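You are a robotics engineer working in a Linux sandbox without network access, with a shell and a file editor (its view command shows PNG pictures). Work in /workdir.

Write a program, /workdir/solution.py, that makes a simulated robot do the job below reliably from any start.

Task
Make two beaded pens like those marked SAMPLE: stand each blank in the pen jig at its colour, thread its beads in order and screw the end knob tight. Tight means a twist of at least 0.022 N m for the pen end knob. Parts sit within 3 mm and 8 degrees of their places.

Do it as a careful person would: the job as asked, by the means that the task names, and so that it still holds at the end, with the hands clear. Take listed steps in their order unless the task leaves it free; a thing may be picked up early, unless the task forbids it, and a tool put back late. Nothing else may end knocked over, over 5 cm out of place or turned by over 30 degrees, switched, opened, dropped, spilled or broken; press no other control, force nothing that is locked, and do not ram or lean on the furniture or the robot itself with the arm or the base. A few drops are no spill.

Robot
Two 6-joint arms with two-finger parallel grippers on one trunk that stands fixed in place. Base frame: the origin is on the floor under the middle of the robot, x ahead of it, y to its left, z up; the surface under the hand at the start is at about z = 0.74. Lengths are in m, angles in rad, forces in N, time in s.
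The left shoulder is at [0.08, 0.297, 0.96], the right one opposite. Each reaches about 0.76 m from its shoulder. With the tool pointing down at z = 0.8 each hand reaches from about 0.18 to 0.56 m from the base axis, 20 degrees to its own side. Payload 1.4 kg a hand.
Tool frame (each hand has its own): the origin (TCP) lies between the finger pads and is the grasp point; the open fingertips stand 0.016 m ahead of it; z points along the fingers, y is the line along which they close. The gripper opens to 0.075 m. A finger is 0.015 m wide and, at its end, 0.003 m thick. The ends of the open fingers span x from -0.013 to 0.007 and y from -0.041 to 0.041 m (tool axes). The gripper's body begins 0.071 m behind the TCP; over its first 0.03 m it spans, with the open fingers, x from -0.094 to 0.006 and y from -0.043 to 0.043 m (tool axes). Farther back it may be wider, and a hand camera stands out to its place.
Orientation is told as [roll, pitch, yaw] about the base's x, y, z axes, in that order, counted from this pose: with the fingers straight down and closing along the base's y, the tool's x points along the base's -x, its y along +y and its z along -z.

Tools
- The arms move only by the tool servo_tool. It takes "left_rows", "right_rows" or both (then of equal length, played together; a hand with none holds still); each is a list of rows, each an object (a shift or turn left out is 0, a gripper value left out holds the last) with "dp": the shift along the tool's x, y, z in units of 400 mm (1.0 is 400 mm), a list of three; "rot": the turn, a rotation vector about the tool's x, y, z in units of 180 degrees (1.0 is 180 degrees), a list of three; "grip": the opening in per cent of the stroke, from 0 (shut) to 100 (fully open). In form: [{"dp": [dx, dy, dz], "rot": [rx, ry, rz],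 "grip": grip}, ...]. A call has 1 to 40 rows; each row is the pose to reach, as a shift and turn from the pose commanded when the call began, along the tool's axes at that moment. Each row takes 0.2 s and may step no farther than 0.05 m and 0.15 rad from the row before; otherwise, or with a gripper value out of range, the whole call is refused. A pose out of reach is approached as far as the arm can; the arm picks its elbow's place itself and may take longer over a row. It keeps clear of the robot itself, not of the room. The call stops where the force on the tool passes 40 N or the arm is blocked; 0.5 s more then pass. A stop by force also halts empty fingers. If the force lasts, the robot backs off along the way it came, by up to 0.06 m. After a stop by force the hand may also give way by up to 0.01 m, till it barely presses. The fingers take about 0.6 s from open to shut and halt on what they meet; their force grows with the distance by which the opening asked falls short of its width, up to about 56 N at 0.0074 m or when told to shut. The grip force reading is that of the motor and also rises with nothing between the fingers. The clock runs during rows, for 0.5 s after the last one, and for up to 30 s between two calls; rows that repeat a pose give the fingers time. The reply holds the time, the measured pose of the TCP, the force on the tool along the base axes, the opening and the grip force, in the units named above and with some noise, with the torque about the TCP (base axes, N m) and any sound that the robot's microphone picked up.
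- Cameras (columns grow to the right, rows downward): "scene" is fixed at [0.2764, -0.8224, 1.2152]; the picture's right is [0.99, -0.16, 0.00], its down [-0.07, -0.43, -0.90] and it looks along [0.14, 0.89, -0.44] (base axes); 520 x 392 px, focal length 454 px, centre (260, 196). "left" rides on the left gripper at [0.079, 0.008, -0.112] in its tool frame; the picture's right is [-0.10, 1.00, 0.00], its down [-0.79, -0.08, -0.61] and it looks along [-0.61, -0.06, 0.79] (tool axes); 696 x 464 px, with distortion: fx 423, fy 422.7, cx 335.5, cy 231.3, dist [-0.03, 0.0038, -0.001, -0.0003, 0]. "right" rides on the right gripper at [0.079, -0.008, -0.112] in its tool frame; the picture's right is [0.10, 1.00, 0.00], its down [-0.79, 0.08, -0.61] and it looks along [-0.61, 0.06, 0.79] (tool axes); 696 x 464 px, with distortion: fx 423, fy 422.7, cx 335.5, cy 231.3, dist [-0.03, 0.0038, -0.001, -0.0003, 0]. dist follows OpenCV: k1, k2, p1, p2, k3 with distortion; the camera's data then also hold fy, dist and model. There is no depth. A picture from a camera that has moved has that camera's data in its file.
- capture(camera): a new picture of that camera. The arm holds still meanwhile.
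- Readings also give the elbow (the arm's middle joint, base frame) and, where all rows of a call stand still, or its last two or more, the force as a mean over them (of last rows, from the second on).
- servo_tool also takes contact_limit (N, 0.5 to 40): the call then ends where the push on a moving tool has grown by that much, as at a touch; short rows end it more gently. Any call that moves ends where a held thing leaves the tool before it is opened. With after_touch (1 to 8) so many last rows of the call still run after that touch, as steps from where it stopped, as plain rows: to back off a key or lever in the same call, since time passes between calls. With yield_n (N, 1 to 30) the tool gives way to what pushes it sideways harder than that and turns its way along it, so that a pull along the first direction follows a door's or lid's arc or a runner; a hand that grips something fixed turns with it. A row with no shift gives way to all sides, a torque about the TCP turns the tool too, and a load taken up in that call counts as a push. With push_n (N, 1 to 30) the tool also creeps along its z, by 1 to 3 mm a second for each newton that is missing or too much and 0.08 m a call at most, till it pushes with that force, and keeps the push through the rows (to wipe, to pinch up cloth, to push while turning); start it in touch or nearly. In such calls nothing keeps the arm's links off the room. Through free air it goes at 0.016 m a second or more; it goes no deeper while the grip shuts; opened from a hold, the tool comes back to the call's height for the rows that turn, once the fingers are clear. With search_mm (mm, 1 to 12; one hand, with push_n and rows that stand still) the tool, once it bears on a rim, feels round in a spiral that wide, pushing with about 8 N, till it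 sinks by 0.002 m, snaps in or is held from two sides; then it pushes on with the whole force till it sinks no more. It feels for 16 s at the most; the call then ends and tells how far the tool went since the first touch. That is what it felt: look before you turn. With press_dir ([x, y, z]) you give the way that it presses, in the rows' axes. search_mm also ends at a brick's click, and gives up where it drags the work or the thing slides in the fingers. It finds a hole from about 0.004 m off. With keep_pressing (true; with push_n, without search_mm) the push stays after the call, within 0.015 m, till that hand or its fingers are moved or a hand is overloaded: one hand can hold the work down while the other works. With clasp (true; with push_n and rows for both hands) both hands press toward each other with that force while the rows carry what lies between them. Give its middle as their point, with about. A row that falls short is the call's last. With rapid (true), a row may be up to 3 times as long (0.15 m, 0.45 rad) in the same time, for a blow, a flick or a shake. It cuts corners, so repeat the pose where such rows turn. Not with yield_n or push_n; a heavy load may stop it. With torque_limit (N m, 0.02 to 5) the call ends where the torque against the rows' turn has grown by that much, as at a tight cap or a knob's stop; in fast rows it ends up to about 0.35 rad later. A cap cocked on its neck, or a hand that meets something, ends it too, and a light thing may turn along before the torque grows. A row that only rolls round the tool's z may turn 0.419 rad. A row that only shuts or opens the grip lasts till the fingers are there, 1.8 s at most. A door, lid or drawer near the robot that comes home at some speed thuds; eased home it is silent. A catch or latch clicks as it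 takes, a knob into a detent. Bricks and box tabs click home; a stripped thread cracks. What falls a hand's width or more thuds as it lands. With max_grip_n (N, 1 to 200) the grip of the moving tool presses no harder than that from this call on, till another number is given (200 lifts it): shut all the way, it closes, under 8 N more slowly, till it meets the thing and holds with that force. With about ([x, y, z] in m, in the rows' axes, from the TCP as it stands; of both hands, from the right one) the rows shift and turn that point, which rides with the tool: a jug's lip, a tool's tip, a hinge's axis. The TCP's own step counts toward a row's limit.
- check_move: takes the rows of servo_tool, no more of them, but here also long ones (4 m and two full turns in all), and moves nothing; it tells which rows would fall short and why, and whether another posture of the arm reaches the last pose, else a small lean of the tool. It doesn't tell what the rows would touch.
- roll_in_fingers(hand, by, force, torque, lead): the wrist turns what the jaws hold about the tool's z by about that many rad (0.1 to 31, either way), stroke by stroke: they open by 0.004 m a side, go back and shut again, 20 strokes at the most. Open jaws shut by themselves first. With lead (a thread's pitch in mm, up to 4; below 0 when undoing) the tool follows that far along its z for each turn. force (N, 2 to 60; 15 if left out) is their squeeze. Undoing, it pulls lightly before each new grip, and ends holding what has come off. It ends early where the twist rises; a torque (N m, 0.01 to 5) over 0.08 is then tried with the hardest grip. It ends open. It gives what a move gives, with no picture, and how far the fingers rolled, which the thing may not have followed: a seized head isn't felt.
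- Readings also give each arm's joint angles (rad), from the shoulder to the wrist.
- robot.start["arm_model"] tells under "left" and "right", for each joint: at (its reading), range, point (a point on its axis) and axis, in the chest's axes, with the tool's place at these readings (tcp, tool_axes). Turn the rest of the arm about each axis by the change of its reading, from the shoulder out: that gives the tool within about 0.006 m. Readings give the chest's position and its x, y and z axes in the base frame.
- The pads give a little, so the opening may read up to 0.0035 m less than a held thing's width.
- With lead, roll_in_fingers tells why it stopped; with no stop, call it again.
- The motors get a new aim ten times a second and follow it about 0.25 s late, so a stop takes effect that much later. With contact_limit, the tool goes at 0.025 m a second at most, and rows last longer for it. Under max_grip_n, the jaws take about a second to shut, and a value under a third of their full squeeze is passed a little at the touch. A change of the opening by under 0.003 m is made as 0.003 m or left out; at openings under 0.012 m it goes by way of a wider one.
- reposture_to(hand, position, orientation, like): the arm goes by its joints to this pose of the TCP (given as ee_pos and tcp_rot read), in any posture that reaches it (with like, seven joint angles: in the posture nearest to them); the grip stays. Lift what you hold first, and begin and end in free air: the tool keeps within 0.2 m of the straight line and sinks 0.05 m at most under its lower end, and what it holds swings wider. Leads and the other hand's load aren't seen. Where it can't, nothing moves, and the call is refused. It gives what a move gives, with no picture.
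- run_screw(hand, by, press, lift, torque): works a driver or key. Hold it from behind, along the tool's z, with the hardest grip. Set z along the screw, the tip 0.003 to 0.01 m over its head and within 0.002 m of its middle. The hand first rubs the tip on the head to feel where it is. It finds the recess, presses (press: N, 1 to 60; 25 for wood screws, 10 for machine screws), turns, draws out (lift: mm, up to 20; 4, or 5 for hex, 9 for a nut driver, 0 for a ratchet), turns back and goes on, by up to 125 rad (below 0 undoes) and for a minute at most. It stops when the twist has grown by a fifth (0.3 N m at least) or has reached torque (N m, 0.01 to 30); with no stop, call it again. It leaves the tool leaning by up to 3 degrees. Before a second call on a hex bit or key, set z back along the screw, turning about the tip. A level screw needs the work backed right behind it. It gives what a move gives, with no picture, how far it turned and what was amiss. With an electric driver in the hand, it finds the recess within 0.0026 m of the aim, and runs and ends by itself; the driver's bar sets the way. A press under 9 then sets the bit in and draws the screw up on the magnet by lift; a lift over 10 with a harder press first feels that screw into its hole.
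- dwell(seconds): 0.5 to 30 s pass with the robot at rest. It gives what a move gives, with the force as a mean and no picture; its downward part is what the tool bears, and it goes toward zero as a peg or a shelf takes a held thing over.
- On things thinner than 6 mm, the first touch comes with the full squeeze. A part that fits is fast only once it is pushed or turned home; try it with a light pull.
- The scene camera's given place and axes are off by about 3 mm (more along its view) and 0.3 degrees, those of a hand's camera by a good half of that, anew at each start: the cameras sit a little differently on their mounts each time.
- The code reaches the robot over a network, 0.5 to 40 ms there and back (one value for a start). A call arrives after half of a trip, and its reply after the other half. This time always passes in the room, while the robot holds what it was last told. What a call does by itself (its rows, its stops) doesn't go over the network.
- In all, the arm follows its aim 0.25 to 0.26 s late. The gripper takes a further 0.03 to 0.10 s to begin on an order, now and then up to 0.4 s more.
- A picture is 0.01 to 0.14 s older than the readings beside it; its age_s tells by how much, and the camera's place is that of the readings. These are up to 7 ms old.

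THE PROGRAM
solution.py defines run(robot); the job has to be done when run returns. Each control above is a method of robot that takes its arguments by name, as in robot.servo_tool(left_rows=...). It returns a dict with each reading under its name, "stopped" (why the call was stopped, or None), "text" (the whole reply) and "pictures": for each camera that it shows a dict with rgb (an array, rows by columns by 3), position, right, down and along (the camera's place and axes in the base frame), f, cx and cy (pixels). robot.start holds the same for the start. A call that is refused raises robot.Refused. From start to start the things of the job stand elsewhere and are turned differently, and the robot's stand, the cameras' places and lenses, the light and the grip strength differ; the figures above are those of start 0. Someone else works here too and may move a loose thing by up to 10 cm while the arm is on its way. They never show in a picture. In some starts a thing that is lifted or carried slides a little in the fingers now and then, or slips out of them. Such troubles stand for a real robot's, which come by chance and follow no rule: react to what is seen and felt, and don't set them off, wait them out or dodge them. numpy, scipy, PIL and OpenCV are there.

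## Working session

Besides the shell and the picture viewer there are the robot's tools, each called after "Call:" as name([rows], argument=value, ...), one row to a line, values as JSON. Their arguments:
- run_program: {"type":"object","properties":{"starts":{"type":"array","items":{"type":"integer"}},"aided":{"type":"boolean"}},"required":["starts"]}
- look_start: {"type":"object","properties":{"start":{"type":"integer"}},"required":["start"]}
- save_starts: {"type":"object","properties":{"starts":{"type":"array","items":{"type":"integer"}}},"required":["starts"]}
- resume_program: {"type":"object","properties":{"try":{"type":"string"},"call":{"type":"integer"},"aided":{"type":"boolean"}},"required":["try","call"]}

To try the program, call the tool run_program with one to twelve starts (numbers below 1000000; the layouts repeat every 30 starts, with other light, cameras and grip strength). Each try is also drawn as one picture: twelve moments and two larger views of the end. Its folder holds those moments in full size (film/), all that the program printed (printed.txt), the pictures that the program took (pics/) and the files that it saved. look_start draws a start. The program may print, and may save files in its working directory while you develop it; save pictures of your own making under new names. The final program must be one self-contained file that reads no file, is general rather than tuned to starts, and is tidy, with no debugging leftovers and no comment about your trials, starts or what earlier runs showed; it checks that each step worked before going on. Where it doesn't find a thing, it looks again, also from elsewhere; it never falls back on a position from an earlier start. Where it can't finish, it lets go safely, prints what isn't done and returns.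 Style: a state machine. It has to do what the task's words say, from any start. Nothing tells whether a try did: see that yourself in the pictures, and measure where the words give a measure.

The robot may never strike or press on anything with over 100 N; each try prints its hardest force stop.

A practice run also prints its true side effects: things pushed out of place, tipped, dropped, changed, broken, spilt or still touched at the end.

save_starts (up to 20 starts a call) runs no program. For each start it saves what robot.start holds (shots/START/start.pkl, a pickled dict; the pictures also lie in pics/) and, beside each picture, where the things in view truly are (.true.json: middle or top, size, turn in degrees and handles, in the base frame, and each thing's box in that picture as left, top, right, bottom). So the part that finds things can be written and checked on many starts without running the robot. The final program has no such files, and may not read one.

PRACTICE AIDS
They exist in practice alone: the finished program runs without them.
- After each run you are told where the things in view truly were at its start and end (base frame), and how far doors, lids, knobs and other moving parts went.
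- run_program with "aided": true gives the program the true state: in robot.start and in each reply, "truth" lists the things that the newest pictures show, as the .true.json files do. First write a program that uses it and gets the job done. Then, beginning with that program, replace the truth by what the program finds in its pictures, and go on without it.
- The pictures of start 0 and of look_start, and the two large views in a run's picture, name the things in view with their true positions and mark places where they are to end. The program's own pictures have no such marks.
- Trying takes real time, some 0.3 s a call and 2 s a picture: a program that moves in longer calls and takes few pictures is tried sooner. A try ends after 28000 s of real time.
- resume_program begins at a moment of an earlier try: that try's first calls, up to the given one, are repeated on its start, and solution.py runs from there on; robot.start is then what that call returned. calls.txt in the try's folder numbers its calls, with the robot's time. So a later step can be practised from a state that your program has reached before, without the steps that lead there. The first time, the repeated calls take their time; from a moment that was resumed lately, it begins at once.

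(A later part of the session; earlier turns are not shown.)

```bash
cd /workdir && cat src/30_rig.py
```

```text
# ---------------------------------------------------------------- pictures and motion

class View:
    """A picture, the pose of its camera and where the hands were."""

    def __init__(self, picture, name, hands):
        self.name = name
        self.rgb = np.asarray(picture['rgb'])
        self.focal = np.array([picture['f'], picture.get('fy', picture['f'])])
        self.centre = np.array([picture['cx'], picture['cy']])
        self.dist = np.array(picture.get('dist', np.zeros(5)), float)
        axes = Rotation.from_matrix(np.array([picture[k] for k in ('right', 'down', 'along')]).T).as_matrix()
        self.camera = Pose(np.array(picture['position'], float), axes)
        self.arms = {h.name: (h.read.copy(), h.lag, h.gap) for h in hands}
        self.tools = {}
        self.place(hands)

    def place(self, hands):
        """Work out the true poses of the tools and of the camera from the calibration."""
        for hand in hands:
            q, lag, gap = self.arms[hand.name]
            self.tools[hand.name] = (hand.pose_at(q, lag), gap)
            if hand.name == self.name:
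                self.camera = self.tools[hand.name][0] @ hand.mount
                self.gain = hand.gain

    def balanced(self):
        """The picture with the colour cast taken out, so that the table is a grey of 100."""
        return np.minimum(self.rgb * self.gain.astype(np.float32), np.float32(255 * self.gain.min()))

    def project(self, points):
        local = self.camera.local(points)
        xy = np.clip(local[..., :2] / np.maximum(local[..., 2:], 5 * MM), -2, 2)
        x, y = xy[..., 0], xy[..., 1]
        k1, k2, p1, p2, _ = self.dist
        r2 = x * x + y * y
        radial = 1 + k1 * r2 + k2 * r2 * r2
        bent = np.stack([x * radial + 2 * p1 * x * y + p2 * (r2 + 2 * x * x),
                         y * radial + p1 * (r2 + 2 * y * y) + 2 * p2 * x * y], -1)
        return bent * self.focal + self.centre

    def sight(self, pixels):
        """Unit directions of pixels in the camera's axes."""
        pixels = np.asarray(pixels, float)
        xy = cv2.undistortPoints(((pixels - self.centre) / self.focal).reshape(-1, 1, 2), np.eye(3), self.dist)
        xy = xy.reshape(pixels.shape)
        return unit(np.concatenate([xy, np.ones_like(xy[..., :1])], -1))

    def rays(self, pixels):
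        return self.sight(pixels) @ self.camera.R.T

    def at_height(self, pixels, z):
        rays = self.rays(pixels)
        return self.camera.p + rays * ((z - self.camera.p[2]) / np.minimum(rays[..., 2:], -1e-3))

    def scale(self, point):
        """Pixels per metre at a point."""
        return self.focal[0] / max(self.camera.local(point)[2], 0.01)

    def inside(self, pixels, border=0):
        size = np.array(self.rgb.shape[1::-1])
        return ((pixels >= border) & (pixels <= size - 1 - border)).all(-1)

    def mask(self, solids, grow=0):
        """The pixels that these convex solids, each given by its corners, cover."""
        mask = np.zeros(self.rgb.shape[:2], np.uint8)
        for corners in solids:
            if (self.camera.local(corners)[:, 2] > 0.01).all():
                hull = cv2.convexHull(self.project(corners).astype(np.float32))
                cv2.fillConvexPoly(mask, np.int32(np.round(hull * 16)), 1, shift=4)
        if grow:
            mask = cv2.dilate(mask, cv2.getStructuringElement(cv2.MORPH_ELLIPSE, (2 * grow + 1,) * 2))
        return mask > 0

    def cover(self, grow=0, but=()):
        """The pixels that the grippers hide, but for some fingers, each given as its hand's name and its side."""
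        solids = []
        for name, (tool, gap) in self.tools.items():
            own = [finger_corners(gap, sign, i, i + 2) for sign in (-1, 1) if (name, sign) not in but
                   for i in range(len(FINGER_SECTIONS) - 1)]
            own.append(np.array(list(itertools.product((-0.094, 0.009), (-0.05, 0.05), (-0.06, -0.09)))))
            if name != self.name:
                own.append(np.array(list(itertools.product((-0.075, -0.013), (-0.03, 0.03), (-0.09, -0.24)))))
            solids += [tool.apply(corners) for corners in own]
        return self.mask(solids, grow)

    def table_colour(self):
        """The usual colour of the table in this picture; None where it shows too little of it."""
        pixels = np.moveaxis(np.mgrid[4:self.rgb.shape[1]:8, 4:self.rgb.shape[0]:8], 0, -1).reshape(-1, 2)
        x, y, _ = self.at_height(pixels, TABLE).T
        pixels = pixels[(x > 0.24) & (x < 0.74) & (abs(y) < 0.55) & ~self.cover(6)[pixels[:, 1], pixels[:, 0]]]
        return np.median(self.rgb[pixels[:, 1], pixels[:, 0]], 0) + 0.5 if len(pixels) > 100 else None


class Rig:
    """Sends joint paths to the robot as tool rows and keeps track of its readings."""

    def __init__(self, robot):
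        self.robot = robot
        chest = np.array([0.0, 0.0, round(robot.start['chest position'][2], 2)])
        self.hands = [Hand('left', chest), Hand('right', chest)]
        self.left, self.right = self.hands
        self.note(robot.start)
        for hand in self.hands:
            hand.told = hand.read.copy()

    def other(self, hand):
        return self.right if hand is self.left else self.left

    def note(self, reply):
        self.reply = reply
        for hand in self.hands:
            R = Rotation.from_euler('xyz', reply[f'{hand.name}_tcp_rot']).as_matrix() @ FINGERS_DOWN
            pose = Pose(np.array(reply[f'{hand.name}_ee_pos'], float), R)
            q = np.array(reply[f'{hand.name}_joint angles'], float)[[0, 1, 3, 4, 5, 6]]
            tool, points, axes = hand.chain(q)
            jacobian = np.vstack([np.cross(axes, tool.p - points).T / 0.15, axes.T / 0.7, np.eye(6)])
            q += np.linalg.lstsq(jacobian, np.r_[(pose.p - tool.p) / 0.15, rot_log(R @ tool.R.T) / 0.7, np.zeros(6)],
                                 rcond=None)[0]
            if hand.read is not None:
                hand.lag = float(np.clip(hand.lag + (q[0] - hand.read[0]) / JOINT_PLAY[0], -1, 1))
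            hand.read = q
            hand.gap = reply[f'{hand.name}_finger_gap']

    def look(self, name):
        return View(self.robot.capture(camera=name)['pictures'][name], name, self.hands)

    def send(self, paths, gaps=None, **options):
        """Play joint paths of equal length, one row a waypoint. Returns why the robot stopped, if it did."""
        length = len(next(iter(paths.values())))
        for first in range(0, length, 40):
            rows = {}
            for hand, path in paths.items():
                origin = hand.chain(hand.told)[0].inverse()
                steps = [origin @ hand.chain(q)[0] for q in path[first:first + 40]]
                grip = {'grip': float(np.clip(100 * gaps[hand] / FULL_GAP, 0, 100))} if gaps and hand in gaps else {}
                rows[f'{hand.name}_rows'] = [{'dp': (s.p / 0.4).tolist(), 'rot': (rot_log(s.R) / math.pi).tolist(), **grip}
                                             for s in steps]
            self.note(self.robot.servo_tool(**rows, **options))
            stopped = self.reply['stopped']
            for hand, path in paths.items():
                played = [hand.told] + path[first:first + 40]
                if not stopped:
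                    hand.told = played[-1].copy()
                else:
                    hand.told = hand.read.copy() if 'measured' in stopped else self.progress(hand, played)
            if stopped:
                return stopped
        return None

    @staticmethod
    def progress(hand, path):
        """The point of a joint path at which a stopped hand stands."""
        fine = np.concatenate([np.linspace(a, b, 25) for a, b in zip(path, path[1:])])
        here = hand.chain(hand.read)[0].p
        return min(fine, key=lambda q: norm(hand.chain(q)[0].p - here) + 0.01 * norm(q - hand.read))

    @staticmethod
    def sweep(hand, start, end, step=0.035):
        """Waypoints on the straight joint path, each within a row's reach of the one before."""
        count = 1
        while True:
            path = list(np.linspace(start, end, count + 1))
            tools = [hand.chain(q)[0] for q in path]
            excess = max(max(norm(b.p - a.p) / step, norm(rot_log(a.R.T @ b.R)) / 0.135)
                         for a, b in zip(tools, tools[1:]))
            if excess <= 1:
                return path[1:]
            count = max(count + 1, int(count * excess))

    def move_together(self, targets, gaps=None):
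        paths = {hand: self.sweep(hand, hand.told, q) for hand, q in targets.items()}
        length = max(map(len, paths.values()))
        return self.send({hand: list(np.linspace(hand.told, q, length + 1)[1:]) for hand, q in targets.items()}, gaps)

    def route(self, hand, goal, space, gap):
        """Corners of a joint path to goal that keeps clear of the solids and of the other arm; None if there is none."""
        other = self.other(hand)
        theirs = other.spheres(other.told, other.gap, loaded=True)

        def room(q):
            spheres = hand.spheres(q, gap, loaded=True)
            return min(space.clearance(spheres), separation(spheres, theirs) - 0.008)

        ends = [(hand.pose_at(q), room(q)) for q in (hand.told, goal)]

        def free(a, b):
            for q in self.sweep(hand, a, b, 0.008):
                tcp = hand.pose_at(q).p
                if room(q) < min(0.02, *(left - MM + 0.2 * norm(tcp - end.p) for end, left in ends)):
                    return False
            return True

        corners = [hand.told, goal, hand.rest, hand.solve(Pose(np.array([0.4, 0.25 * hand.side, 1.05]), attitude(0, 0.8)))]
        for (end, _), rise, back in itertools.product(ends, (0, 0.05, 0.12, 0.23), (0, 0.06, 0.14)):
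            q = hand.joints_for(end.shifted(rise * UP - back * unit(level(end.p - hand.base))))
            if q is not None and rise + back and room(q) > 0.008:
                corners.append(q)
        places = np.array([np.r_[hand.pose_at(q).p, 0.1 * q] for q in corners])
        cost = cdist(places, places) + 0.05
        checked = set()
        while True:
            before = shortest_path(cost, indices=0, return_predecessors=True)[1]
            if before[1] < 0:
                return None
            way = [1]
            while way[0]:
                way.insert(0, before[way[0]])
            legs = [leg for leg in zip(way, way[1:]) if leg not in checked]
            blocked = next((leg for leg in legs if not free(corners[leg[0]], corners[leg[1]]) or checked.add(leg)), None)
            if blocked is None:
                return [corners[k] for k in way[1:]]
            cost[blocked] = cost[blocked[::-1]] = np.inf

    def travel(self, hand, goal, space, gap=None):
        corners = self.route(hand, goal, space, max(hand.gap, gap or 0))
        if corners is None:
            raise Setback(f'no free way for the {hand.name} hand')
        path = []
        for start, end in zip([hand.told] + corners, corners):
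            path += self.sweep(hand, start, end) + [end]
        stopped = self.send({hand: path}, None if gap is None else {hand: gap})
        if stopped:
            raise Setback(f'the {hand.name} hand was stopped: {stopped}')

    def line(self, hand, start, end, step):
        """Joint waypoints that take the tool straight from one pose to another."""
        count = max(1, math.ceil(max(norm(end.p - start.p) / step, norm(rot_log(start.R.T @ end.R)) / 0.1)))
        path = [hand.joints_for(start.toward(end, t), 0.0) for t in np.linspace(0, 1, count + 1)[1:]]
        if any(q is None for q in path):
            raise Setback(f'out of reach for the {hand.name} hand')
        return path

    def glide(self, hand, *poses, step=0.01, gap=None, **options):
        path = []
        for start, end in zip((hand.aim,) + poses, poses):
            path += self.line(hand, start, end, step)
        return self.send({hand: path}, None if gap is None else {hand: gap}, **options)

    def settle(self, hand, goal, tolerance, hop=0.016, tries=8):
        """Come down on goal again and again, aiming off by what friction took, till the tool stands there."""
        target, above = hand.joints_for(goal, 0.0), hand.joints_for(goal.shifted(hop * UP), 0.0)
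        if target is None or above is None:
            raise Setback(f'out of reach for the {hand.name} hand')
        bias = np.zeros(6)
        for attempt in range(tries):
            path = self.sweep(hand, hand.told, above + bias) + list(np.linspace(above, target, 3) + bias)
            if self.send({hand: path}):
                raise Setback(f'the {hand.name} hand was stopped')
            miss = hand.pose.p - goal.p
            if norm(miss * [1, 1, 0.35]) < tolerance * (1 + 0.15 * attempt):
                break
            bias -= (0.8 if attempt < 2 else 0.5) * (hand.read - target)

    def grip(self, hand, gap, **options):
        self.send({hand: [hand.told]}, {hand: gap}, **options)

    def viewpoints(self, hand, target, space, merit, ranges, slopes, other_at=None, spare=0.025):
        """Joint angles from which the hand's camera sees target, the best by merit(sight line, range) first."""
        other = self.other(hand)
        theirs = other.spheres(other.told if other_at is None else other_at, other.gap)
        options = []
        for bearing, slope, reach in itertools.product(np.arange(0, 360, 12) * DEG, slopes, ranges):
            sight = attitude(bearing, math.pi / 2 - slope)
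            worth = merit(sight[:, 2], reach)
            for dip, lean in itertools.product((0.15, -0.08, -0.3), (0, -0.45, 0.45)):
                R = sight @ rot_z(lean) @ rot_y(dip - math.asin(hand.mount.R[0, 2]))
                pose = Pose(target - reach * sight[:, 2] - R @ hand.mount.p, R)
                q = hand.solve(pose)
                if q is not None and hand.freedom(q) > 0.12:
                    options.append((worth - 0.1 * (abs(lean) + abs(dip)) - 0.03 * norm(q - hand.told), pose, sight[:, 2], reach))
        for _, pose, sight, reach in sorted(options, key=lambda option: -option[0]):
            q = hand.joints_for(pose)
            if q is None:
                continue
            spheres = hand.spheres(q, FULL_GAP)
            beam = np.array([(*(target - d * sight), 0.004 + 0.03 * d) for d in np.arange(spare, reach, 0.008)])
            if (min(space.clearance(spheres), separation(spheres, theirs) - 0.012) > 0.015
                    and min(space.clearance(beam, False), separation(beam, theirs)) > 0):
                yield q
```

```bash
cd /workdir && cat src/50_parts.py src/75_look.py
```

```text
# ---------------------------------------------------------------- parts and their outlines

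@dataclass(frozen=True)
class Colour:
    """A range of hue (degrees), saturation and brightness (the table has 100)."""
    hue: float
    spread: float
    pale: float
    vivid: float = 2.0
    dark: float = 22.0
    bright: float = 999.0
    bleaches: bool = False      # in strong light it shows as white

    def likeness(self, hsv):
        off = abs((hsv[..., 0] - self.hue + 180) % 360 - 180)
        terms = [(self.spread - off) / (0.4 * self.spread), (hsv[..., 1] - self.pale) / (0.03 + 0.25 * abs(self.pale)),
                 (self.vivid - hsv[..., 1]) / 0.06, (hsv[..., 2] - self.dark) / (1 + 0.25 * self.dark),
                 (self.bright - hsv[..., 2]) / (0.3 * self.bright)]
        glare = [(hsv[..., 2] - 135) / 30, (0.2 - hsv[..., 1]) / 0.06]
        return np.maximum(np.clip(terms, 0, 1).prod(0), self.bleaches * np.clip(glare, 0, 1).prod(0)).astype(np.float32)


def lathe(*profile):
    """Points of a solid of revolution from pairs of radius and height in mm."""
    turns = np.arange(18) * 20 * DEG
    return np.array([(r * math.cos(a), r * math.sin(a), z) for r, z in profile for a in turns]) * [1.008 * MM, 1.008 * MM, MM]


def block(size, bevel):
    corners = np.array(list(itertools.product((-0.5, 0.5), repeat=3)))
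    return np.vstack([corners * (np.array(size) - 2 * bevel * (1 - face)) for face in np.eye(3)]) * MM


@dataclass(eq=False)
class Kind:
    """A sort of part: its colour and the points whose hull is its shape, with z along its bore."""
    name: str
    colour: Colour
    points: np.ndarray
    bores: tuple = (-1, 1)      # the ends at which a hole shows
    square: bool = False        # it has to be gripped by opposite faces
    cut: tuple = ()             # the ends at which the shape merely leaves off
    ribbed: bool = False        # it has a ribbed dome
    blank: bool = False
    least: float = 0.55         # a poorer fit than this shows something else

    @property
    def size(self):
        return np.ptp(self.points, axis=0)

    @property
    def middle(self):
        return self.points.min(0) + self.size / 2

    @property
    def height(self):
        return self.size[2]

    @property
    def radius(self):
        return norm(self.points[:, :2]).max()

    def unsteadiness(self, rotations):
        """From 0 where the part lies on a face or on its side to 1 where it needs something to lean on."""
        up = rotations[:, 2]
        steady = (up ** 4).sum(1) if self.square else up[:, 2] ** 4 + (1 - up[:, 2] ** 2) ** 2
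        upside_down = np.maximum(-up[:, 2] - 0.2, 0) * (len(self.bores) == 1)
        return np.sqrt(np.maximum(2 - 2 * steady, 0)) * (self.points is not BALL) + 10 * upside_down


BALL = lathe(*[(math.sqrt(81 - z * z), z) for z in (-8, -6.2, -3.4, 0, 3.4, 6.2, 8)])
CUBE = block((15, 15, 15), 0.7)
PINK, TEAL = Colour(345, 22, 0.2), Colour(178, 30, 0.2)
WOOD, BRASS = Colour(30, 14, 0.28), Colour(44, 22, 0.16)
WHITE, BLACK = Colour(0, 999, -1, 0.18, 106), Colour(0, 999, -1, dark=0, bright=70)
GOLD = Kind('gold spacer', Colour(40, 15, 0.42), lathe((6.6, -4), (8, -2.6), (8, 2.6), (6.6, 4)))
KNOB = Kind('end knob', WHITE, bores=(-1,), ribbed=True, least=0.35,
            points=lathe((6.7, -7.75), (7, -7.2), (7, 0.8), (6.3, 3.8), (4.6, 6.1), (2.2, 7.4), (0, 7.75)))
CREAM = Kind('cream ball', Colour(48, 34, 0.055, 0.34, 65, bleaches=True), BALL)
DAISY = Kind('yellow daisy', Colour(52, 19, 0.24), lathe((9, -5), (10.1, -3.8), (10.1, 3.8), (9, 5)))
BARREL = Kind('white barrel', WHITE, lathe((5, -10.5), (6.6, -6.5), (7.4, -2.2), (7.4, 2.2), (6.6, 6.5), (5, 10.5)))
BEADS = [GOLD, CREAM, DAISY, BARREL,
         Kind('pink ball', Colour(340, 19, 0.2, 0.68), BALL),
         Kind('green ball', Colour(116, 36, 0.2), BALL),
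         Kind('blue ball', Colour(218, 24, 0.3), BALL),
         Kind('red book', Colour(0, 14, 0.48), block((17.8, 11.8, 21.8), 0.7), square=True),
         Kind('purple cube', Colour(270, 26, 0.26), CUBE, square=True),
         Kind('orange cube', Colour(24, 12, 0.5), CUBE, square=True)]
LOOKALIKES = [(CREAM, BARREL, KNOB), (GOLD, DAISY)]
# A blank's origin is the middle of its barrel.
BLANK_FOOT, BLANK_COLLAR, BLANK_TIP = -0.049, 0.039, 0.115
BLANKS = {name: Kind(f'{name} blank', colour, lathe((6, -35), (6, 35)), bores=(), blank=True)
          for name, colour in (('pink', PINK), ('teal', TEAL))}
RINGS = {name: Kind(f'{name} ring', colour, lathe((14, 0)), bores=())
         for name, colour in (('pink', Colour(328, 44, 0.08)), ('teal', TEAL))}
HOLDER = Kind('blank holder', WOOD, block((120, 60, 40), 0), bores=())
BOARD = Kind('bead board', Colour(36, 24, 0.16), block((180, 95, 12), 0), bores=())


def to_hsv(rgb):
    return cv2.cvtColor(np.ascontiguousarray(rgb, np.float32), cv2.COLOR_RGB2HSV)


def blur(image, sigma):
    return cv2.GaussianBlur(image, (0, 0), sigma)


def slopes(image):
    return [cv2.Sobel(image, cv2.CV_32F, *order, scale=0.125) for order in ((1, 0), (0, 1))]


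class Patch:
    """The piece of a picture where a part is expected, seen head-on, as evidence for that kind of part."""
    RAYS = np.stack([np.cos(np.arange(48) * 7.5 * DEG), np.sin(np.arange(48) * 7.5 * DEG)], 1).astype(np.float32)
    SIDES = RAYS[np.arange(48) % 3 != 2] @ rot_z(3.75 * DEG)[:2, :2].astype(np.float32)

    def __init__(self, view, pose, kind, hidden, margin=0.012):
        self.kind, self.middle = kind, kind.middle
        self.points = kind.points - self.middle
        point = pose.apply(self.middle)
        ahead = unit(point - view.camera.p)
        right = unit(np.cross(ahead, UP + 0.001))
        self.frame = Pose(view.camera.p, np.array([right, np.cross(ahead, right), ahead]).T)
        self.close = view.scale(point) > 2.4 / MM
        self.step = max(0.3 * MM, 0.7 / view.scale(point), norm(self.points).max() / 110)
        self.zoom = norm(point - view.camera.p) / self.step
        self.half = int((norm(self.points).max() + margin) / self.step)
        grid = (np.moveaxis(np.mgrid[:2 * self.half + 1, :2 * self.half + 1][::-1], 0, -1) - self.half) * self.step
        pixels = view.project(point + grid @ self.frame.R[:, :2].T)
        self.rgb = sample(view.balanced(), pixels)
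        clear = np.float32(view.inside(pixels, 1) & (sample(np.float32(hidden), pixels) < 0.01))
        inner = blur(cv2.erode(clear, np.ones((3, 3))), 1.0) ** 2
        usual = np.median(self.rgb.max(2)[clear > 0]) if clear.any() else 100
        likeness = kind.colour.likeness(to_hsv(blur(self.rgb, 0.7) * (100 / np.clip(usual, 40, 125))))
        shade = np.log(blur(self.rgb, 1.0) + 12)
        light = shade.mean(2, keepdims=True)
        across, down = slopes(np.dstack([light, 1.5 * (shade - light)]))
        xx, yy, xy = (across * across).sum(2), (down * down).sum(2), (across * down).sum(2)
        peak = cv2.dilate(xx + yy, np.ones((5, 5))) + 0.012 ** 2
        self.edges = np.dstack([(xx - yy) / peak, 2 * xy / peak, *(3.6 * s for s in slopes(blur(likeness, 1.3)))]) * inner[..., None]
        self.area = np.dstack([blur(likeness * clear, 1.5), clear, light])

    def pixels(self, local):
        return (local[..., :2] / local[..., 2:] * self.zoom + self.half).astype(np.float32)

    def outline(self, centres, axes):
        """For each pose: the middle in the patch, and points and normals around the outline."""
        middle = self.pixels(centres)[:, None]
        corners = self.pixels(centres[:, None] + self.points @ axes.transpose(0, 2, 1)) - middle
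        rim = np.take_along_axis(corners, (corners @ self.RAYS.T).argmax(1)[..., None], 1)
        chords = np.roll(rim, -1, 1) - rim
        lengths = norm(chords).astype(float) + 1e-4
        walked = np.cumsum(lengths / lengths.sum(1, keepdims=True))
        wanted = (np.arange(len(rim) * 40) + 0.5) / 40
        k = np.searchsorted(walked, wanted)
        left = (walked[k] - wanted) * np.repeat(lengths.sum(1), 40)
        along = unit(chords.reshape(-1, 2)[k])
        points = (rim + chords).reshape(-1, 2)[k] - left[:, None] * along
        return middle, points.reshape(-1, 40, 2), (along[:, ::-1] * [1, -1]).reshape(-1, 40, 2)

    def colouring(self, centres):
        """For upright parts at these places: the share of the near side that has their colour, less that beside them."""
        near = -unit(level(self.frame.R[:, 2]))
        radius, height = self.kind.size[:2].mean() / 2, self.kind.height
        face = [0.9 * radius * rot_z(turn) @ near + rise * height * UP
                for turn in np.linspace(-0.8, 0.8, 5) for rise in np.linspace(-0.35, 0.35, 5)]
        beside = [(self.kind.radius + 1.2 * MM) * sign * self.frame.R[:, 0] for sign in (-1, 1)]
        face, beside = (sample(self.area, self.pixels(self.frame.local(centres[:, None] + spots)))[..., 0].mean(1)
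                        for spots in (face, beside))
        return face - 0.5 * beside

    @staticmethod
    def across(edges, normal):
        """From 1 where an edge in the picture runs across the normal to -1 where it runs along it."""
        x, y = normal[..., 0], normal[..., 1]
        return (x * x - y * y) * edges[..., 0] + 2 * x * y * edges[..., 1]

    def match(self, positions, rotations):
        """How well the part in each of these poses explains the patch, and how much of its outline is in view."""
        centres, axes = self.frame.local(positions + rotations @ self.middle), self.frame.R.T @ rotations
        middle, rim, normal = self.outline(centres, axes)
        bore = axes[:, :, 2]
        counts = np.ones(rim.shape[:2])
        for end in self.kind.cut:
            counts *= end * (normal * unit(bore[:, None, :2])).sum(2) < 0.3
        edges = sample(self.edges, middle + rim)
        contour = self.across(edges, normal) - 0.6 * (normal * edges[..., 2:]).sum(2)
        inside, outside = sample(self.area, middle + 0.65 * rim), sample(self.area, middle + rim + 1.8 * MM / self.step * normal)
        score = ((contour + 0.6 * (inside[..., 0] - outside[..., 0])) * counts).sum(1) / counts.sum(1)
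        for end in self.kind.bores:
            mouth = centres + end * self.kind.height / 2 * bore
            facing = np.clip((-end * (bore * unit(mouth)).sum(1) - 0.2) / 0.35, 0, 1)
            ring = self.RAYS[::6] @ axes[:, :, :2].transpose(0, 2, 1)
            hole, land = (sample(self.area, self.pixels(mouth[:, None] + r * ring)) for r in (1.1 * MM, 3.6 * MM))
            dark = np.tanh((land[..., 2] - hole[..., 2].mean(1, keepdims=True)) / 0.25) * land[..., 1] * hole[..., 1]
            score += 0.5 * facing * (np.sort(dark, 1)[:, :6].mean(1) - 0.25 * hole[..., 1].mean(1))
        if self.kind.ribbed and self.close:
            ring = self.RAYS[::2] @ axes[:, :, :2].transpose(0, 2, 1)
            dome = centres[:, None] + 6.2 * MM * ring + 3.4 * MM * bore[:, None]
            facing = np.maximum(-((0.9 * ring + 0.44 * bore[:, None]) * unit(dome)).sum(2) - 0.25, 0)
            ribs = unit((0.9 * bore[:, None] - 0.44 * ring)[..., :2])
            score -= (self.across(sample(self.edges, self.pixels(dome)), ribs) * facing).sum(1) / (facing.sum(1) + 1)
        return score, (sample(self.area, middle + rim)[..., 1] * counts).sum(1) / counts.sum(1)


@dataclass
class Fit:
    pose: Pose
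    score: float        # the match, less the doubt about the pose
    quality: float      # the match of what is in view
    seen: float         # the share of the outline that is in view


def fit_pose(patches, guesses, spread, turn=(0, 0, 0), doubt=None, rounds=9, keep=4):
    """Climb from the best guesses to the pose that the patches show.

    spread maps unit noise to a shift, turn scales the noise about the part's own axes, and
    doubt(positions, rotations) is taken off the match."""
    random = np.random.default_rng(0)

    def judge(positions, rotations):
        score, seen = np.mean([patch.match(positions, rotations) for patch in patches], 0)
        return score - (doubt(positions, rotations) if doubt else 0), score, seen

    positions, rotations = np.array([g.p for g in guesses]), np.array([g.R for g in guesses])
    best = np.argsort(-judge(positions, rotations)[0])[:keep]
    positions, rotations = positions[best], rotations[best]
    brood = 120 // len(best)
    for size in np.geomspace(1, 0.07, rounds):
        noise = random.normal(size=(len(best), brood, 6)) * size
        noise[:, 0] = 0
        noise[:, 1::3, 3:] = 0
        positions = (positions[:, None] + noise[..., :3] @ np.transpose(spread)).reshape(-1, 3)
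        rotations = np.repeat(rotations, brood, 0) @ Rotation.from_rotvec(noise[..., 3:].reshape(-1, 3) * turn).as_matrix()
        worth, score, seen = judge(positions, rotations)
        best = worth.reshape(-1, brood).argmax(1) + brood * np.arange(len(best))
        positions, rotations = positions[best], rotations[best]
    k = worth[best].argmax()
    return Fit(Pose(positions[k], rotations[k]), worth[best[k]], score[best[k]] / max(seen[best[k]], 0.35), seen[best[k]])


def forgiving(patches, fit):
    """The same fit, judged with each picture allowed to be a little off."""
    offsets = np.array([(u, v, 0) for u in np.linspace(-2, 2, 9) for v in np.linspace(-2, 2, 9)])
    gains = []
    for patch in patches:
        score = patch.match(fit.pose.p + MM * offsets @ patch.frame.R.T, np.tile(fit.pose.R, (len(offsets), 1, 1)))[0]
        gains.append((score - 0.02 * norm(offsets) ** 2).max() - score[len(offsets) // 2])
    return Fit(fit.pose, fit.score + np.mean(gains), fit.quality + np.mean(gains) / max(fit.seen, 0.35), fit.seen)


def track(patches, prior, reach, turn=(0, 0, 0), trust=0.25, free=np.eye(3)):
    """Fit a pose that is expected within reach of prior, along the columns of free, and within these turns about its own axes."""
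    noise = np.random.default_rng(1).normal(size=(400, 6)) * np.linspace(0, 1, 400)[:, None]
    guesses = [Pose(prior.p + free @ n[:3] * reach / 2, prior.R @ rot_exp(n[3:] * turn)) for n in noise]

    def doubt(positions, rotations):
        shift = norm(positions - prior.p) / (3 * MM)
        twist = (2 - 2 * rotations[:, :, 2] @ prior.R[:, 2]) / (10 * DEG) ** 2
        return trust * (np.log1p(shift ** 2 / 2) + 0.6 * np.log1p(twist / 2))

    return fit_pose(patches, guesses, 1.5 * MM * free, np.minimum(turn, 0.1), doubt, 11)


# ---------------------------------------------------------------- close looks

NO_TURN = np.eye(3)
SIDEWAYS = np.diag([1.0, 1.0, 0.0])


def across(view, point):
    """The two directions in which a picture shows a point move, as columns."""
    return swing(UP, point - view.camera.p) @ SIDEWAYS


def register(view, hand):
    """Shift a watching camera till the model of a hand's fingertips covers them. False if they do not show."""
    tool, gap = view.tools[hand.name]
    hidden = view.cover(2, but=[(hand.name, -1), (hand.name, 1)])
    patches = [Patch(view, tool, Kind('fingertip', BLACK, finger_corners(gap, sign, 0, 2), bores=(), cut=(-1,)), hidden, 0.014)
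               for sign in (-1, 1)]
    fit = track(patches, tool, 0.01, trust=0.06, free=across(view, tool.p))
    shift = tool.p - fit.pose.p
    own, opening = view.tools[view.name]
    view.camera, view.tools[view.name] = view.camera.shifted(shift), (own.shifted(shift), opening)
    return fit.score > 0.3


def follow_held(part, hand, views):
    """Fit a part that a hand holds; its pose is given, and corrected, in the tool's axes.

    The hand's own picture comes first. It fixes the line on which the part lies, and the other one its place on that line."""
    tool, kind, own = hand.pose, part.kind, views[0]
    prior = tool @ part.pose
    turn = (0.02 * kind.blank, 0.02 * kind.blank, 0)
    patches = [Patch(own, prior, kind, own.cover(1), 0.011)]
    fit = track(patches, prior, 0.005, turn)
    slipped = track(patches, fit.pose, 0.003, (0.2, 0.2, 0), 0.1)
    if slipped.score > fit.score + 0.06 and angle_between(slipped.pose.R[:, 2], fit.pose.R[:, 2]) > 7 * DEG:
        fit = slipped
    for view in views[1:]:
        far = 1 if tool.local(view.camera.p)[1] < 0 else -1
        patches.append(Patch(view, prior, kind, view.cover(1, but=[(hand.name, far)]), 0.011))
        ray, slides = unit(fit.pose.p - own.camera.p), np.arange(-7, 7.1, 0.25) * MM
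        places = fit.pose.p + (slides + (prior.p - fit.pose.p) @ ray)[:, None] * ray
        score, seen = patches[-1].match(places, np.tile(fit.pose.R, (len(places), 1, 1)))
        worth = ndimage.gaussian_filter1d(score / np.maximum(seen, 0.3), 2) - 0.1 * (slides / 0.005) ** 2
        joint = track(patches, Pose(places[worth.argmax()], fit.pose.R), 0.0015, turn, 0.5)
        fit = Fit(joint.pose, joint.score, fit.quality, fit.seen)
    part.pose = tool.inverse() @ fit.pose
    return fit


def squared_up(kind, pose):
    """A part's pose in tool axes once the pads have shut on it and turned it flat against them."""
    if kind.points is BALL:
        return pose.shifted([0, -pose.p[1], 0])
    closing = pose.R[1]
    kept = np.eye(3)[abs(closing).argmax()] if kind.square or abs(closing[2]) > 0.7 else np.array([1, 1, 0])
    grip = pose.local(GRIP)[2] * UP * kind.blank
    pose = pose.turned(swing(pose.R @ (closing * kept), [0, 1, 0]), pose.apply(grip))
    return pose.shifted([0, -pose.apply(grip)[1], 0])


def share_in_view(outline, finger, sight):
    """How much of a held part shows beside the finger in front of it, seen along a sight line."""
    part, cover = (cv2.convexHull(np.float32(points @ swing(UP, sight)[:, :2] / MM)) for points in (outline, finger))
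    return 1 - cv2.intersectConvexConvex(part, cover)[0] / cv2.contourArea(part)


def follow_loose(part, views, solids):
    """Fit a resting part again from the pictures of the hand that comes for it."""
    standing = part.kind.blank and part.upright
    kind = stub(part.kind) if standing else part.kind
    patches = patches_of(kind, part.pose.p, views, solids, margin=0.014)
    if not patches:
        raise Setback(f'the {kind.name} is hidden')
    tilt = 0 if part.upright else 0.08
    fit = track(patches, part.pose, 0.008, (tilt, tilt, 0.08 * kind.square), 0.12)
    if fit.quality < kind.least:
        raise Setback(f'the {kind.name} is no longer where it was')
    return fit.pose


def lowered(kind, drop):
    """A kind of part about an origin that lies so far above its middle."""
    return dataclasses.replace(kind, points=kind.points - drop * UP, bores=())


def rod_marks(beads, free):
    """What shows of a pen near the rod's tip, as kinds with their origin at that tip."""
    marks = [Kind('rod', BRASS, lathe((1.5, -length / MM), (1.5, 0)), bores=(), cut=(-1,)) for length in (min(free, 0.03), 0.005)]
    return marks + [lowered(kind, free + kind.height / 2) for kind in beads[-1:] if free < 0.012]


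def find_marks(marks, point, views, in_front=(), free=np.eye(3), reach=0.007):
    """Fit upright shapes that share one origin near a point; in_front are the corners of what may hide them."""
    prior = Pose(point, NO_TURN)
    patches = []
    for view in views:
        hidden = view.cover(1) | view.mask(in_front, 2)
        patches += [Patch(view, prior, kind, hidden, 0.011) for kind in marks]
    return track(patches, prior, reach, trust=0.0006 / reach, free=free)
```

```bash
cd /workdir && cat src/60_scene.py
```

```text
# ---------------------------------------------------------------- what stands on the table

JIG_TOP, SAMPLE_TOP, HOLDER_TOP = TABLE + 0.05, TABLE + 0.045, TABLE + 0.04
FELT, RIM = TABLE + 0.008, TABLE + 0.012
STANDING = TABLE + 0.055        # the height of a standing blank's origin
TIP = STANDING + BLANK_TIP      # the height of the rod's tip
STACK = 0.07                    # the beads of one pen
CELL = 2 * MM
GRID = np.moveaxis(np.mgrid[0.17:0.8:CELL, -0.62:0.5:CELL], 0, -1)
ANY_WAY = Rotation.random(700, random_state=0).as_matrix()


@dataclass(eq=False)
class Part:
    kind: Kind
    pose: Pose
    quality: float = 0.0
    checked: bool = False       # a hand has had a close look at it

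    @property
    def axis(self):
        return self.pose.R[:, 2]

    @property
    def claim(self):
        """Which of two fits at one place to believe; a knob is so plain that a bead would fit as one too."""
        return self.quality - 0.25 * (self.kind is KNOB)

    @property
    def upright(self):
        return abs(self.axis[2]) > math.cos(12 * DEG)

    @property
    def solids(self):
        body = Solid.around(self.pose.apply(self.kind.points))
        if self.kind.blank:
            return [body, Solid.around(self.pose.apply(lathe((1.5, BLANK_FOOT / MM), (1.5, BLANK_TIP / MM))))]
        if not self.kind.square and abs(self.axis[2]) > 0.99:
            return [Solid(body.x, body.y, body.low, body.high, self.kind.radius)]
        return [body]


def mosaic(views, z, solids=()):
    """The median of what the pictures show at one height, as hue, saturation and brightness on the grid."""
    points = np.dstack([GRID, np.full(GRID.shape[:2], z)])
    layers = []
    for view in views:
        colour = view.table_colour()
        exposure = 1 if colour is None else 100 / np.mean(colour * view.gain)
        image = view.balanced() * np.float32(exposure)
        image[view.cover(5) | view.mask([solid.corners for solid in solids], 2)] = np.nan
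        pixels, sight = view.project(points), points - view.camera.p
        layers.append(sample(image, pixels))
        layers[-1][~view.inside(pixels) | (norm(sight) > 0.52) | (unit(sight)[..., 2] > -0.45)
                   | (sight @ view.camera.R[:, 2] < 0.05)] = np.nan
    layers = np.sort(layers, 0)
    count = np.isfinite(layers).sum(0, keepdims=True)
    return to_hsv(np.nan_to_num(np.take_along_axis(layers, count // 2, 0)[0]))


def peaks(response, count, least):
    """The grid places of the highest local maxima."""
    tops = np.argwhere((response == cv2.dilate(response, np.ones((7, 7)))) & (response > least))
    return [GRID[tuple(top)] for top in sorted(tops, key=lambda top: -response[tuple(top)])[:count]]


def blobs(image, sigma=2.6):
    """High at bright spots, but not along bright lines."""
    across, down = slopes(blur(image, sigma))
    (xx, xy), (_, yy) = slopes(across), slopes(down)
    return -4 * sigma ** 2 * ((xx + yy) / 2 + np.hypot((xx - yy) / 2, xy))


def evened(hsv):
    """A mosaic with the shading of the table taken out."""
    usual = cv2.medianBlur(np.uint8(np.where(hsv[..., 2] > 0, hsv[..., 2], 100).clip(0, 255)), 21)
    return hsv * np.dstack([np.ones(usual.shape + (2,)), 100 / np.clip(usual, 50, 125)])


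def cell_at(place):
    return tuple(np.clip(np.round((place[:2] - GRID[0, 0]) / CELL).astype(int), 0, np.array(GRID.shape[:2]) - 1))


def footprint(solids, grow):
    mask = np.zeros(GRID.shape[:2], np.uint8)
    for solid in solids:
        corners = (dataclasses.replace(solid, radius=solid.radius + grow).corners[:, :2] - GRID[0, 0]) / CELL
        cv2.fillConvexPoly(mask, cv2.convexHull(np.int32(np.round(corners[:, ::-1]))), 1)
    return mask > 0


def patches_of(kind, point, views, solids=(), most=5, margin=0.012):
    """Evidence from the nearest pictures in which the point is in plain view."""
    patches = []
    for view in sorted(views, key=lambda view: norm(view.camera.p - point)):
        pixel = view.project(point)
        if view.camera.local(point)[2] > 0.05 and view.inside(pixel, 8) and len(patches) < most:
            hidden = view.cover(2) | view.mask([s.corners for s in solids if s.may_hide(point, view.camera.p)], 2)
            if not hidden[int(pixel[1]), int(pixel[0])]:
                patches.append(Patch(view, Pose(point, np.eye(3)), kind, hidden, margin))
    return patches


def stub(blank):
    """What shows of a standing blank's barrel, about the blank's own origin."""
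    return Kind(blank.name, blank.colour, lathe((6, 0), (6, 35)), bores=(), cut=(-1,))


def scatter(point, reach, step, turns=(0,)):
    offsets = np.arange(-reach, reach + step / 2, step)
    return [Pose(point + [dx, dy, 0], rot_z(turn)) for dx in offsets for dy in offsets for turn in turns]


def fit_upright(kind, point, views, solids=(), reach=0.006, turns=(0,)):
    """Fit an upright thing whose height is known."""
    patches = patches_of(kind, point, views, solids, margin=reach + 0.008)
    if not patches:
        return Fit(Pose(point, np.eye(3)), 0.0, 0.0, 0.0)
    return fit_pose(patches, scatter(point, reach, reach / 3, turns), np.diag([reach / 3, reach / 3, MM]),
                    (0, 0, 0.06 * (len(turns) > 1)), lambda p, R: 0.02 * ((p[:, 2] - point[2]) / MM) ** 2)


class Scene:
    """The jig, the samples, the loose things and how far each pen has got."""

    def __init__(self):
        self.holes = {}         # the mouth of each colour's hole in the jig
        self.samples = {}       # the origin of each colour's sample pen
        self.fixtures = []
        self.holder = []
        self.boards = []
        self.clutter = []
        self.parts = []
        self.pens = {}          # what is threaded on each blank that stands in the jig

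    def on_axis(self, name, z):
        return np.r_[self.holes[name][:2], z]

    def stack_top(self, name, count=None):
        """The height up to which a pen is filled by its first so many parts."""
        return STANDING + BLANK_COLLAR + sum(kind.height for kind in self.pens[name][:count])

    def pen_solids(self, name):
        x, y, _ = self.holes[name]
        collar, top = self.stack_top(name, 0), self.stack_top(name) + 0.004 * (KNOB in self.pens[name])
        solids = [Solid(x, y, TABLE, collar, 0.008), Solid(x, y, TABLE, TIP, 0.004)]
        return solids + [Solid(x, y, collar, top, 0.013)] * bool(self.pens[name])

    def tall_solids(self, without=None):
        return (self.fixtures + self.holder + [s for name in self.pens if name != without for s in self.pen_solids(name)]
                + [s for part in self.parts if part.kind.blank and part is not without for s in part.solids])

    def space(self, without=None):
        """Everything that the arms have to keep clear of, but for one part or the pen of one colour."""
        solids = self.tall_solids(without) + self.clutter
        solids += [s for part in self.parts if not part.kind.blank and part is not without for s in part.solids]
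        for board in self.boards:
            solids.append(dataclasses.replace(board, high=FELT))
            for sign in (-1, 1):
                end, side = board.frame.apply(sign * (board.halves - 2 * MM) * np.eye(3)[:2])
                solids += [Solid(*end[:2], TABLE, RIM, 0, 4 * MM, board.width, board.yaw),
                           Solid(*side[:2], TABLE, RIM, 0, board.length, 4 * MM, board.yaw)]
        return Space(solids)

    def supports(self, point):
        """The heights on which a thing at this place may rest."""
        for board in self.boards:
            inside = (board.halves - abs(board.frame.local(point)))[:2].min()
            if inside > -0.008:
                return np.array([FELT] if inside > 0.014 else [TABLE, FELT, RIM])
        return np.array([TABLE])

    def find_fixtures(self, views):
        """The jig and the block of samples each bear a pink and a teal ring, the one on wood, the other on white."""
        top = mosaic(views, (JIG_TOP + SAMPLE_TOP) / 2)
        distance = norm(np.moveaxis(np.mgrid[-10:11, -10:11], 0, -1)) * CELL
        ring, land = abs(distance - 0.0105) < 0.003, distance > 0.016
        template = np.float32(ring / ring.sum() - 0.5 * land / land.sum())
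        pinks, teals = (peaks(cv2.filter2D(kind.colour.likeness(top), -1, template), 8, 0.12) for kind in RINGS.values())
        pairs = [(a, b) for a in pinks for b in teals if abs(norm(a - b) - 0.07) < 0.012]
        wood, white = (blur(colour.likeness(top), 3) for colour in (WOOD, Colour(0, 999, -1, 0.2, 130)))
        jigs = [[fit_upright(kind, np.r_[place, JIG_TOP], views) for kind, place in zip(RINGS.values(), pair)]
                for pair in pairs if wood[cell_at(np.mean(pair, 0))] > 0.5]
        samples = next((pair for pair in pairs if white[cell_at(np.mean(pair, 0))] > 0.3), None)
        if not jigs or samples is None:
            raise Setback('the jig or the samples are not in view')
        rings = max(jigs, key=lambda fits: min(fit.quality for fit in fits))
        pens = [fit_upright(stub(kind), np.r_[place, STANDING - JIG_TOP + SAMPLE_TOP], views, reach=0.012)
                for kind, place in zip(BLANKS.values(), samples)]
        if min(fit.quality for fit in rings + pens) < 0.5:
            raise Setback('the jig or the samples are not seen clearly')
        self.holes = {name: np.r_[fit.pose.p[:2], JIG_TOP] for name, fit in zip(BLANKS, rings)}
        self.samples = {name: fit.pose.p for name, fit in zip(BLANKS, pens)}
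        self.fixtures = [Solid(x, y, TABLE, TABLE + 0.185, 0.012) for x, y, _ in self.samples.values()]
        for (a, b), high in ((self.holes.values(), JIG_TOP), (self.samples.values(), SAMPLE_TOP)):
            x, y, _ = (a + b) / 2
            self.fixtures += [Solid(x, y, TABLE, high, 0, 0.13, 0.06, heading(a - b)),
                              Solid(x, y, TABLE, TABLE + 0.003, 0, 0.17, 0.02, heading(a - b))]

    def read_sample(self, name, views):
        """The row of beads, from the collar up, that best explains a sample pen; each picture may be a little off in height."""
        collar = self.samples[name] + BLANK_COLLAR * UP
        full, slack = round(STACK / MM), 6
        worth = {}
        for kind in BEADS:
            centres = collar + (np.arange(-slack, full + slack) * MM + kind.height / 2)[:, None] * UP
            patches = patches_of(kind, collar + STACK / 2 * UP, views, most=6, margin=0.042)
            worth[kind] = round(kind.height / MM), np.array([patch.colouring(centres) for patch in patches])
        if len(patches) < 2:
            raise Setback(f'the {name} sample is not in view')

        def rows(beads, height, total):
            if height == full:
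                yield total.max(1).mean() / full - 0.02 * len(beads), beads
            for kind, (step, table) in worth.items():
                if height + step <= full:
                    yield from rows(beads + [kind], height + step, total + step * table[:, height:height + 2 * slack + 1])

        merit, beads = max(rows([], 0, 0), key=lambda row: row[0])
        if merit < 0.25:
            raise Setback(f'the {name} sample is not seen clearly')
        return beads

    def find_loose(self, views):
        """Make the list of loose things anew."""
        self.holder, self.boards, self.clutter, self.parts = [], [], [], []
        self.find_holder(views)
        low = mosaic(views, RIM, self.tall_solids())
        self.find_boards(BOARD.colour.likeness(low), views)
        layers = [evened(layer) for layer in (low, mosaic(views, TABLE + 0.006, self.tall_solids()))]
        found = []
        for kind in BEADS + [KNOB]:
            response = np.max([blobs(kind.colour.likeness(layer)) for layer in layers], 0)
            for place in peaks(response, 18 if kind in (GOLD, KNOB) else 10, 0.18):
                found.append(self.locate(kind, np.r_[place, self.supports(np.r_[place, 0])[0] + kind.height / 2], views))
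        for part in sorted(filter(None, found), key=lambda part: -part.claim):
            if all(norm(part.pose.p - other.pose.p) > 0.012 for other in self.parts):
                self.parts.append(part)
        known = footprint(self.tall_solids() + self.boards + [s for part in self.parts for s in part.solids], 0.008)
        odd = (low[..., 2] > 0) & ~known & ((low[..., 1] > 0.25) | (abs(low[..., 2] - 105) > 60))
        odd = cv2.morphologyEx(cv2.morphologyEx(np.uint8(odd), cv2.MORPH_CLOSE, np.ones((3, 3))), cv2.MORPH_OPEN, np.ones((4, 4)))
        labels, count = ndimage.label(odd)
        for label in range(1, count + 1):
            solid = Solid.around(np.c_[GRID[labels == label], np.full((labels == label).sum(), TABLE)])
            solid.high += 0.026 if min(solid.length, solid.width) < 0.045 else 0.15
            self.clutter.append(solid)

    def find_holder(self, views):
        wood = WOOD.likeness(mosaic(views, HOLDER_TOP)) * ~footprint(self.fixtures, 0.008)
        for place in peaks(blur(wood, 10), 1, 0.45):
            holder = fit_upright(HOLDER, np.r_[place, HOLDER_TOP - HOLDER.height / 2], views, self.tall_solids(),
                                 0.021, np.arange(0, 180, 9) * DEG).pose
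            self.holder = [Solid(*holder.p[:2], TABLE, HOLDER_TOP, 0, *HOLDER.size[:2], heading(holder.R[:, 0]))]
            for kind in (kind for name, kind in BLANKS.items() if name not in self.pens):
                fits = [fit_upright(stub(kind), np.r_[holder.apply([x, 0, 0])[:2], STANDING - MM], views, reach=0.009)
                        for x in (-0.03, 0.03)]
                best = max(fits, key=lambda fit: fit.quality)
                if best.quality > 0.7:
                    self.parts.append(Part(kind, best.pose, best.quality))

    def find_boards(self, wood, views):
        offsets = np.moveaxis(np.mgrid[-56:57, -56:57], 0, -1) * CELL
        turns = np.arange(0, 180, 2) * DEG
        responses = []
        for turn in turns:
            inside = (BOARD.size[:2] / 2 - abs(offsets @ rot_z(turn)[:2, :2])).min(-1)
            rim, felt = abs(inside - 2 * MM) < 3 * MM, inside > 8 * MM
            responses.append(cv2.filter2D(wood, -1, np.float32(rim / rim.sum() - felt / felt.sum()), borderType=cv2.BORDER_CONSTANT))
        for place in peaks(np.max(responses, 0), 6, 0.41):
            if all(norm(place - [board.x, board.y]) > 0.09 for board in self.boards):
                turn = turns[np.argmax([response[cell_at(place)] for response in responses])]
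                fit = fit_upright(BOARD, np.r_[place, RIM - BOARD.height / 2], views, self.tall_solids(), 0.003,
                                  (turn - DEG, turn + DEG))
                self.boards.append(Solid(*fit.pose.p[:2], TABLE, RIM, 0, *BOARD.size[:2], heading(fit.pose.R[:, 0])))

    def locate(self, kind, point, views):
        """The part of this kind that rests near a point, however it lies; None if the pictures show none."""
        patches = patches_of(kind, point, views, self.tall_solids())
        if not patches:
            return None
        supports = self.supports(point)

        def doubt(positions, rotations):
            lowest = positions[:, 2] + (rotations[:, 2] @ kind.points.T).min(1)
            return (0.012 * (abs(lowest[:, None] - supports).min(1) / MM) ** 2
                    + (0.2 if len(supports) == 1 else 0.08) * kind.unsteadiness(rotations))

        def resting(place, R):
            return [Pose(np.r_[place[:2], support - (kind.points @ R[2]).min()], R) for support in supports]

        turns = np.arange(0, 180, 15) * DEG if kind.square else (0,)
        guesses = [pose for guess in scatter(point, 0.005, 0.0025, turns) for pose in resting(guess.p, guess.R)]
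        best = forgiving(patches, fit_pose(patches, guesses, 1.5 * MM * np.eye(3), (0, 0, 0.12 * kind.square), doubt))
        if best.quality < 0.4:
            return None
        guesses = [pose for R in ANY_WAY[::len(supports)] for pose in resting(best.pose.p, R)]
        turn = (0.15, 0.15, 0.15 * kind.square)
        tilted = forgiving(patches, fit_pose(patches, guesses, 1.5 * MM * np.eye(3), turn, doubt, 12, 8))
        if tilted.score > best.score + 0.03 and not Part(kind, tilted.pose).upright:
            best = tilted
        quality = best.quality * min(1.0, 0.55 + 0.25 * best.seen * len(patches))
        return Part(kind, best.pose, quality) if quality > (0.45 if kind is KNOB else 0.7) else None

    def locate_blank(self, guess, views):
        fit = fit_upright(stub(guess.kind), guess.pose.p, views, reach=0.009)
        return Part(guess.kind, fit.pose, fit.quality) if fit.quality > 0.7 else None

    def shows_part(self, name, index, views):
        """Whether the pictures show a pen's part, or at -1 its barrel, where it belongs; None if they do not show that place."""
        if index < 0:
            kind, point = stub(BLANKS[name]), self.on_axis(name, STANDING)
        else:
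            kind = self.pens[name][index]
            point = self.on_axis(name, self.stack_top(name, index) + kind.height / 2 + 0.003 * (kind is KNOB))
        patches = patches_of(kind, point, views, self.tall_solids(name))
        if not patches:
            return None
        turns = (0, 0, 1.0 * kind.square)
        return forgiving(patches, track(patches, Pose(point, np.eye(3)), 0.006, turns, 0.1)).quality > kind.least
```

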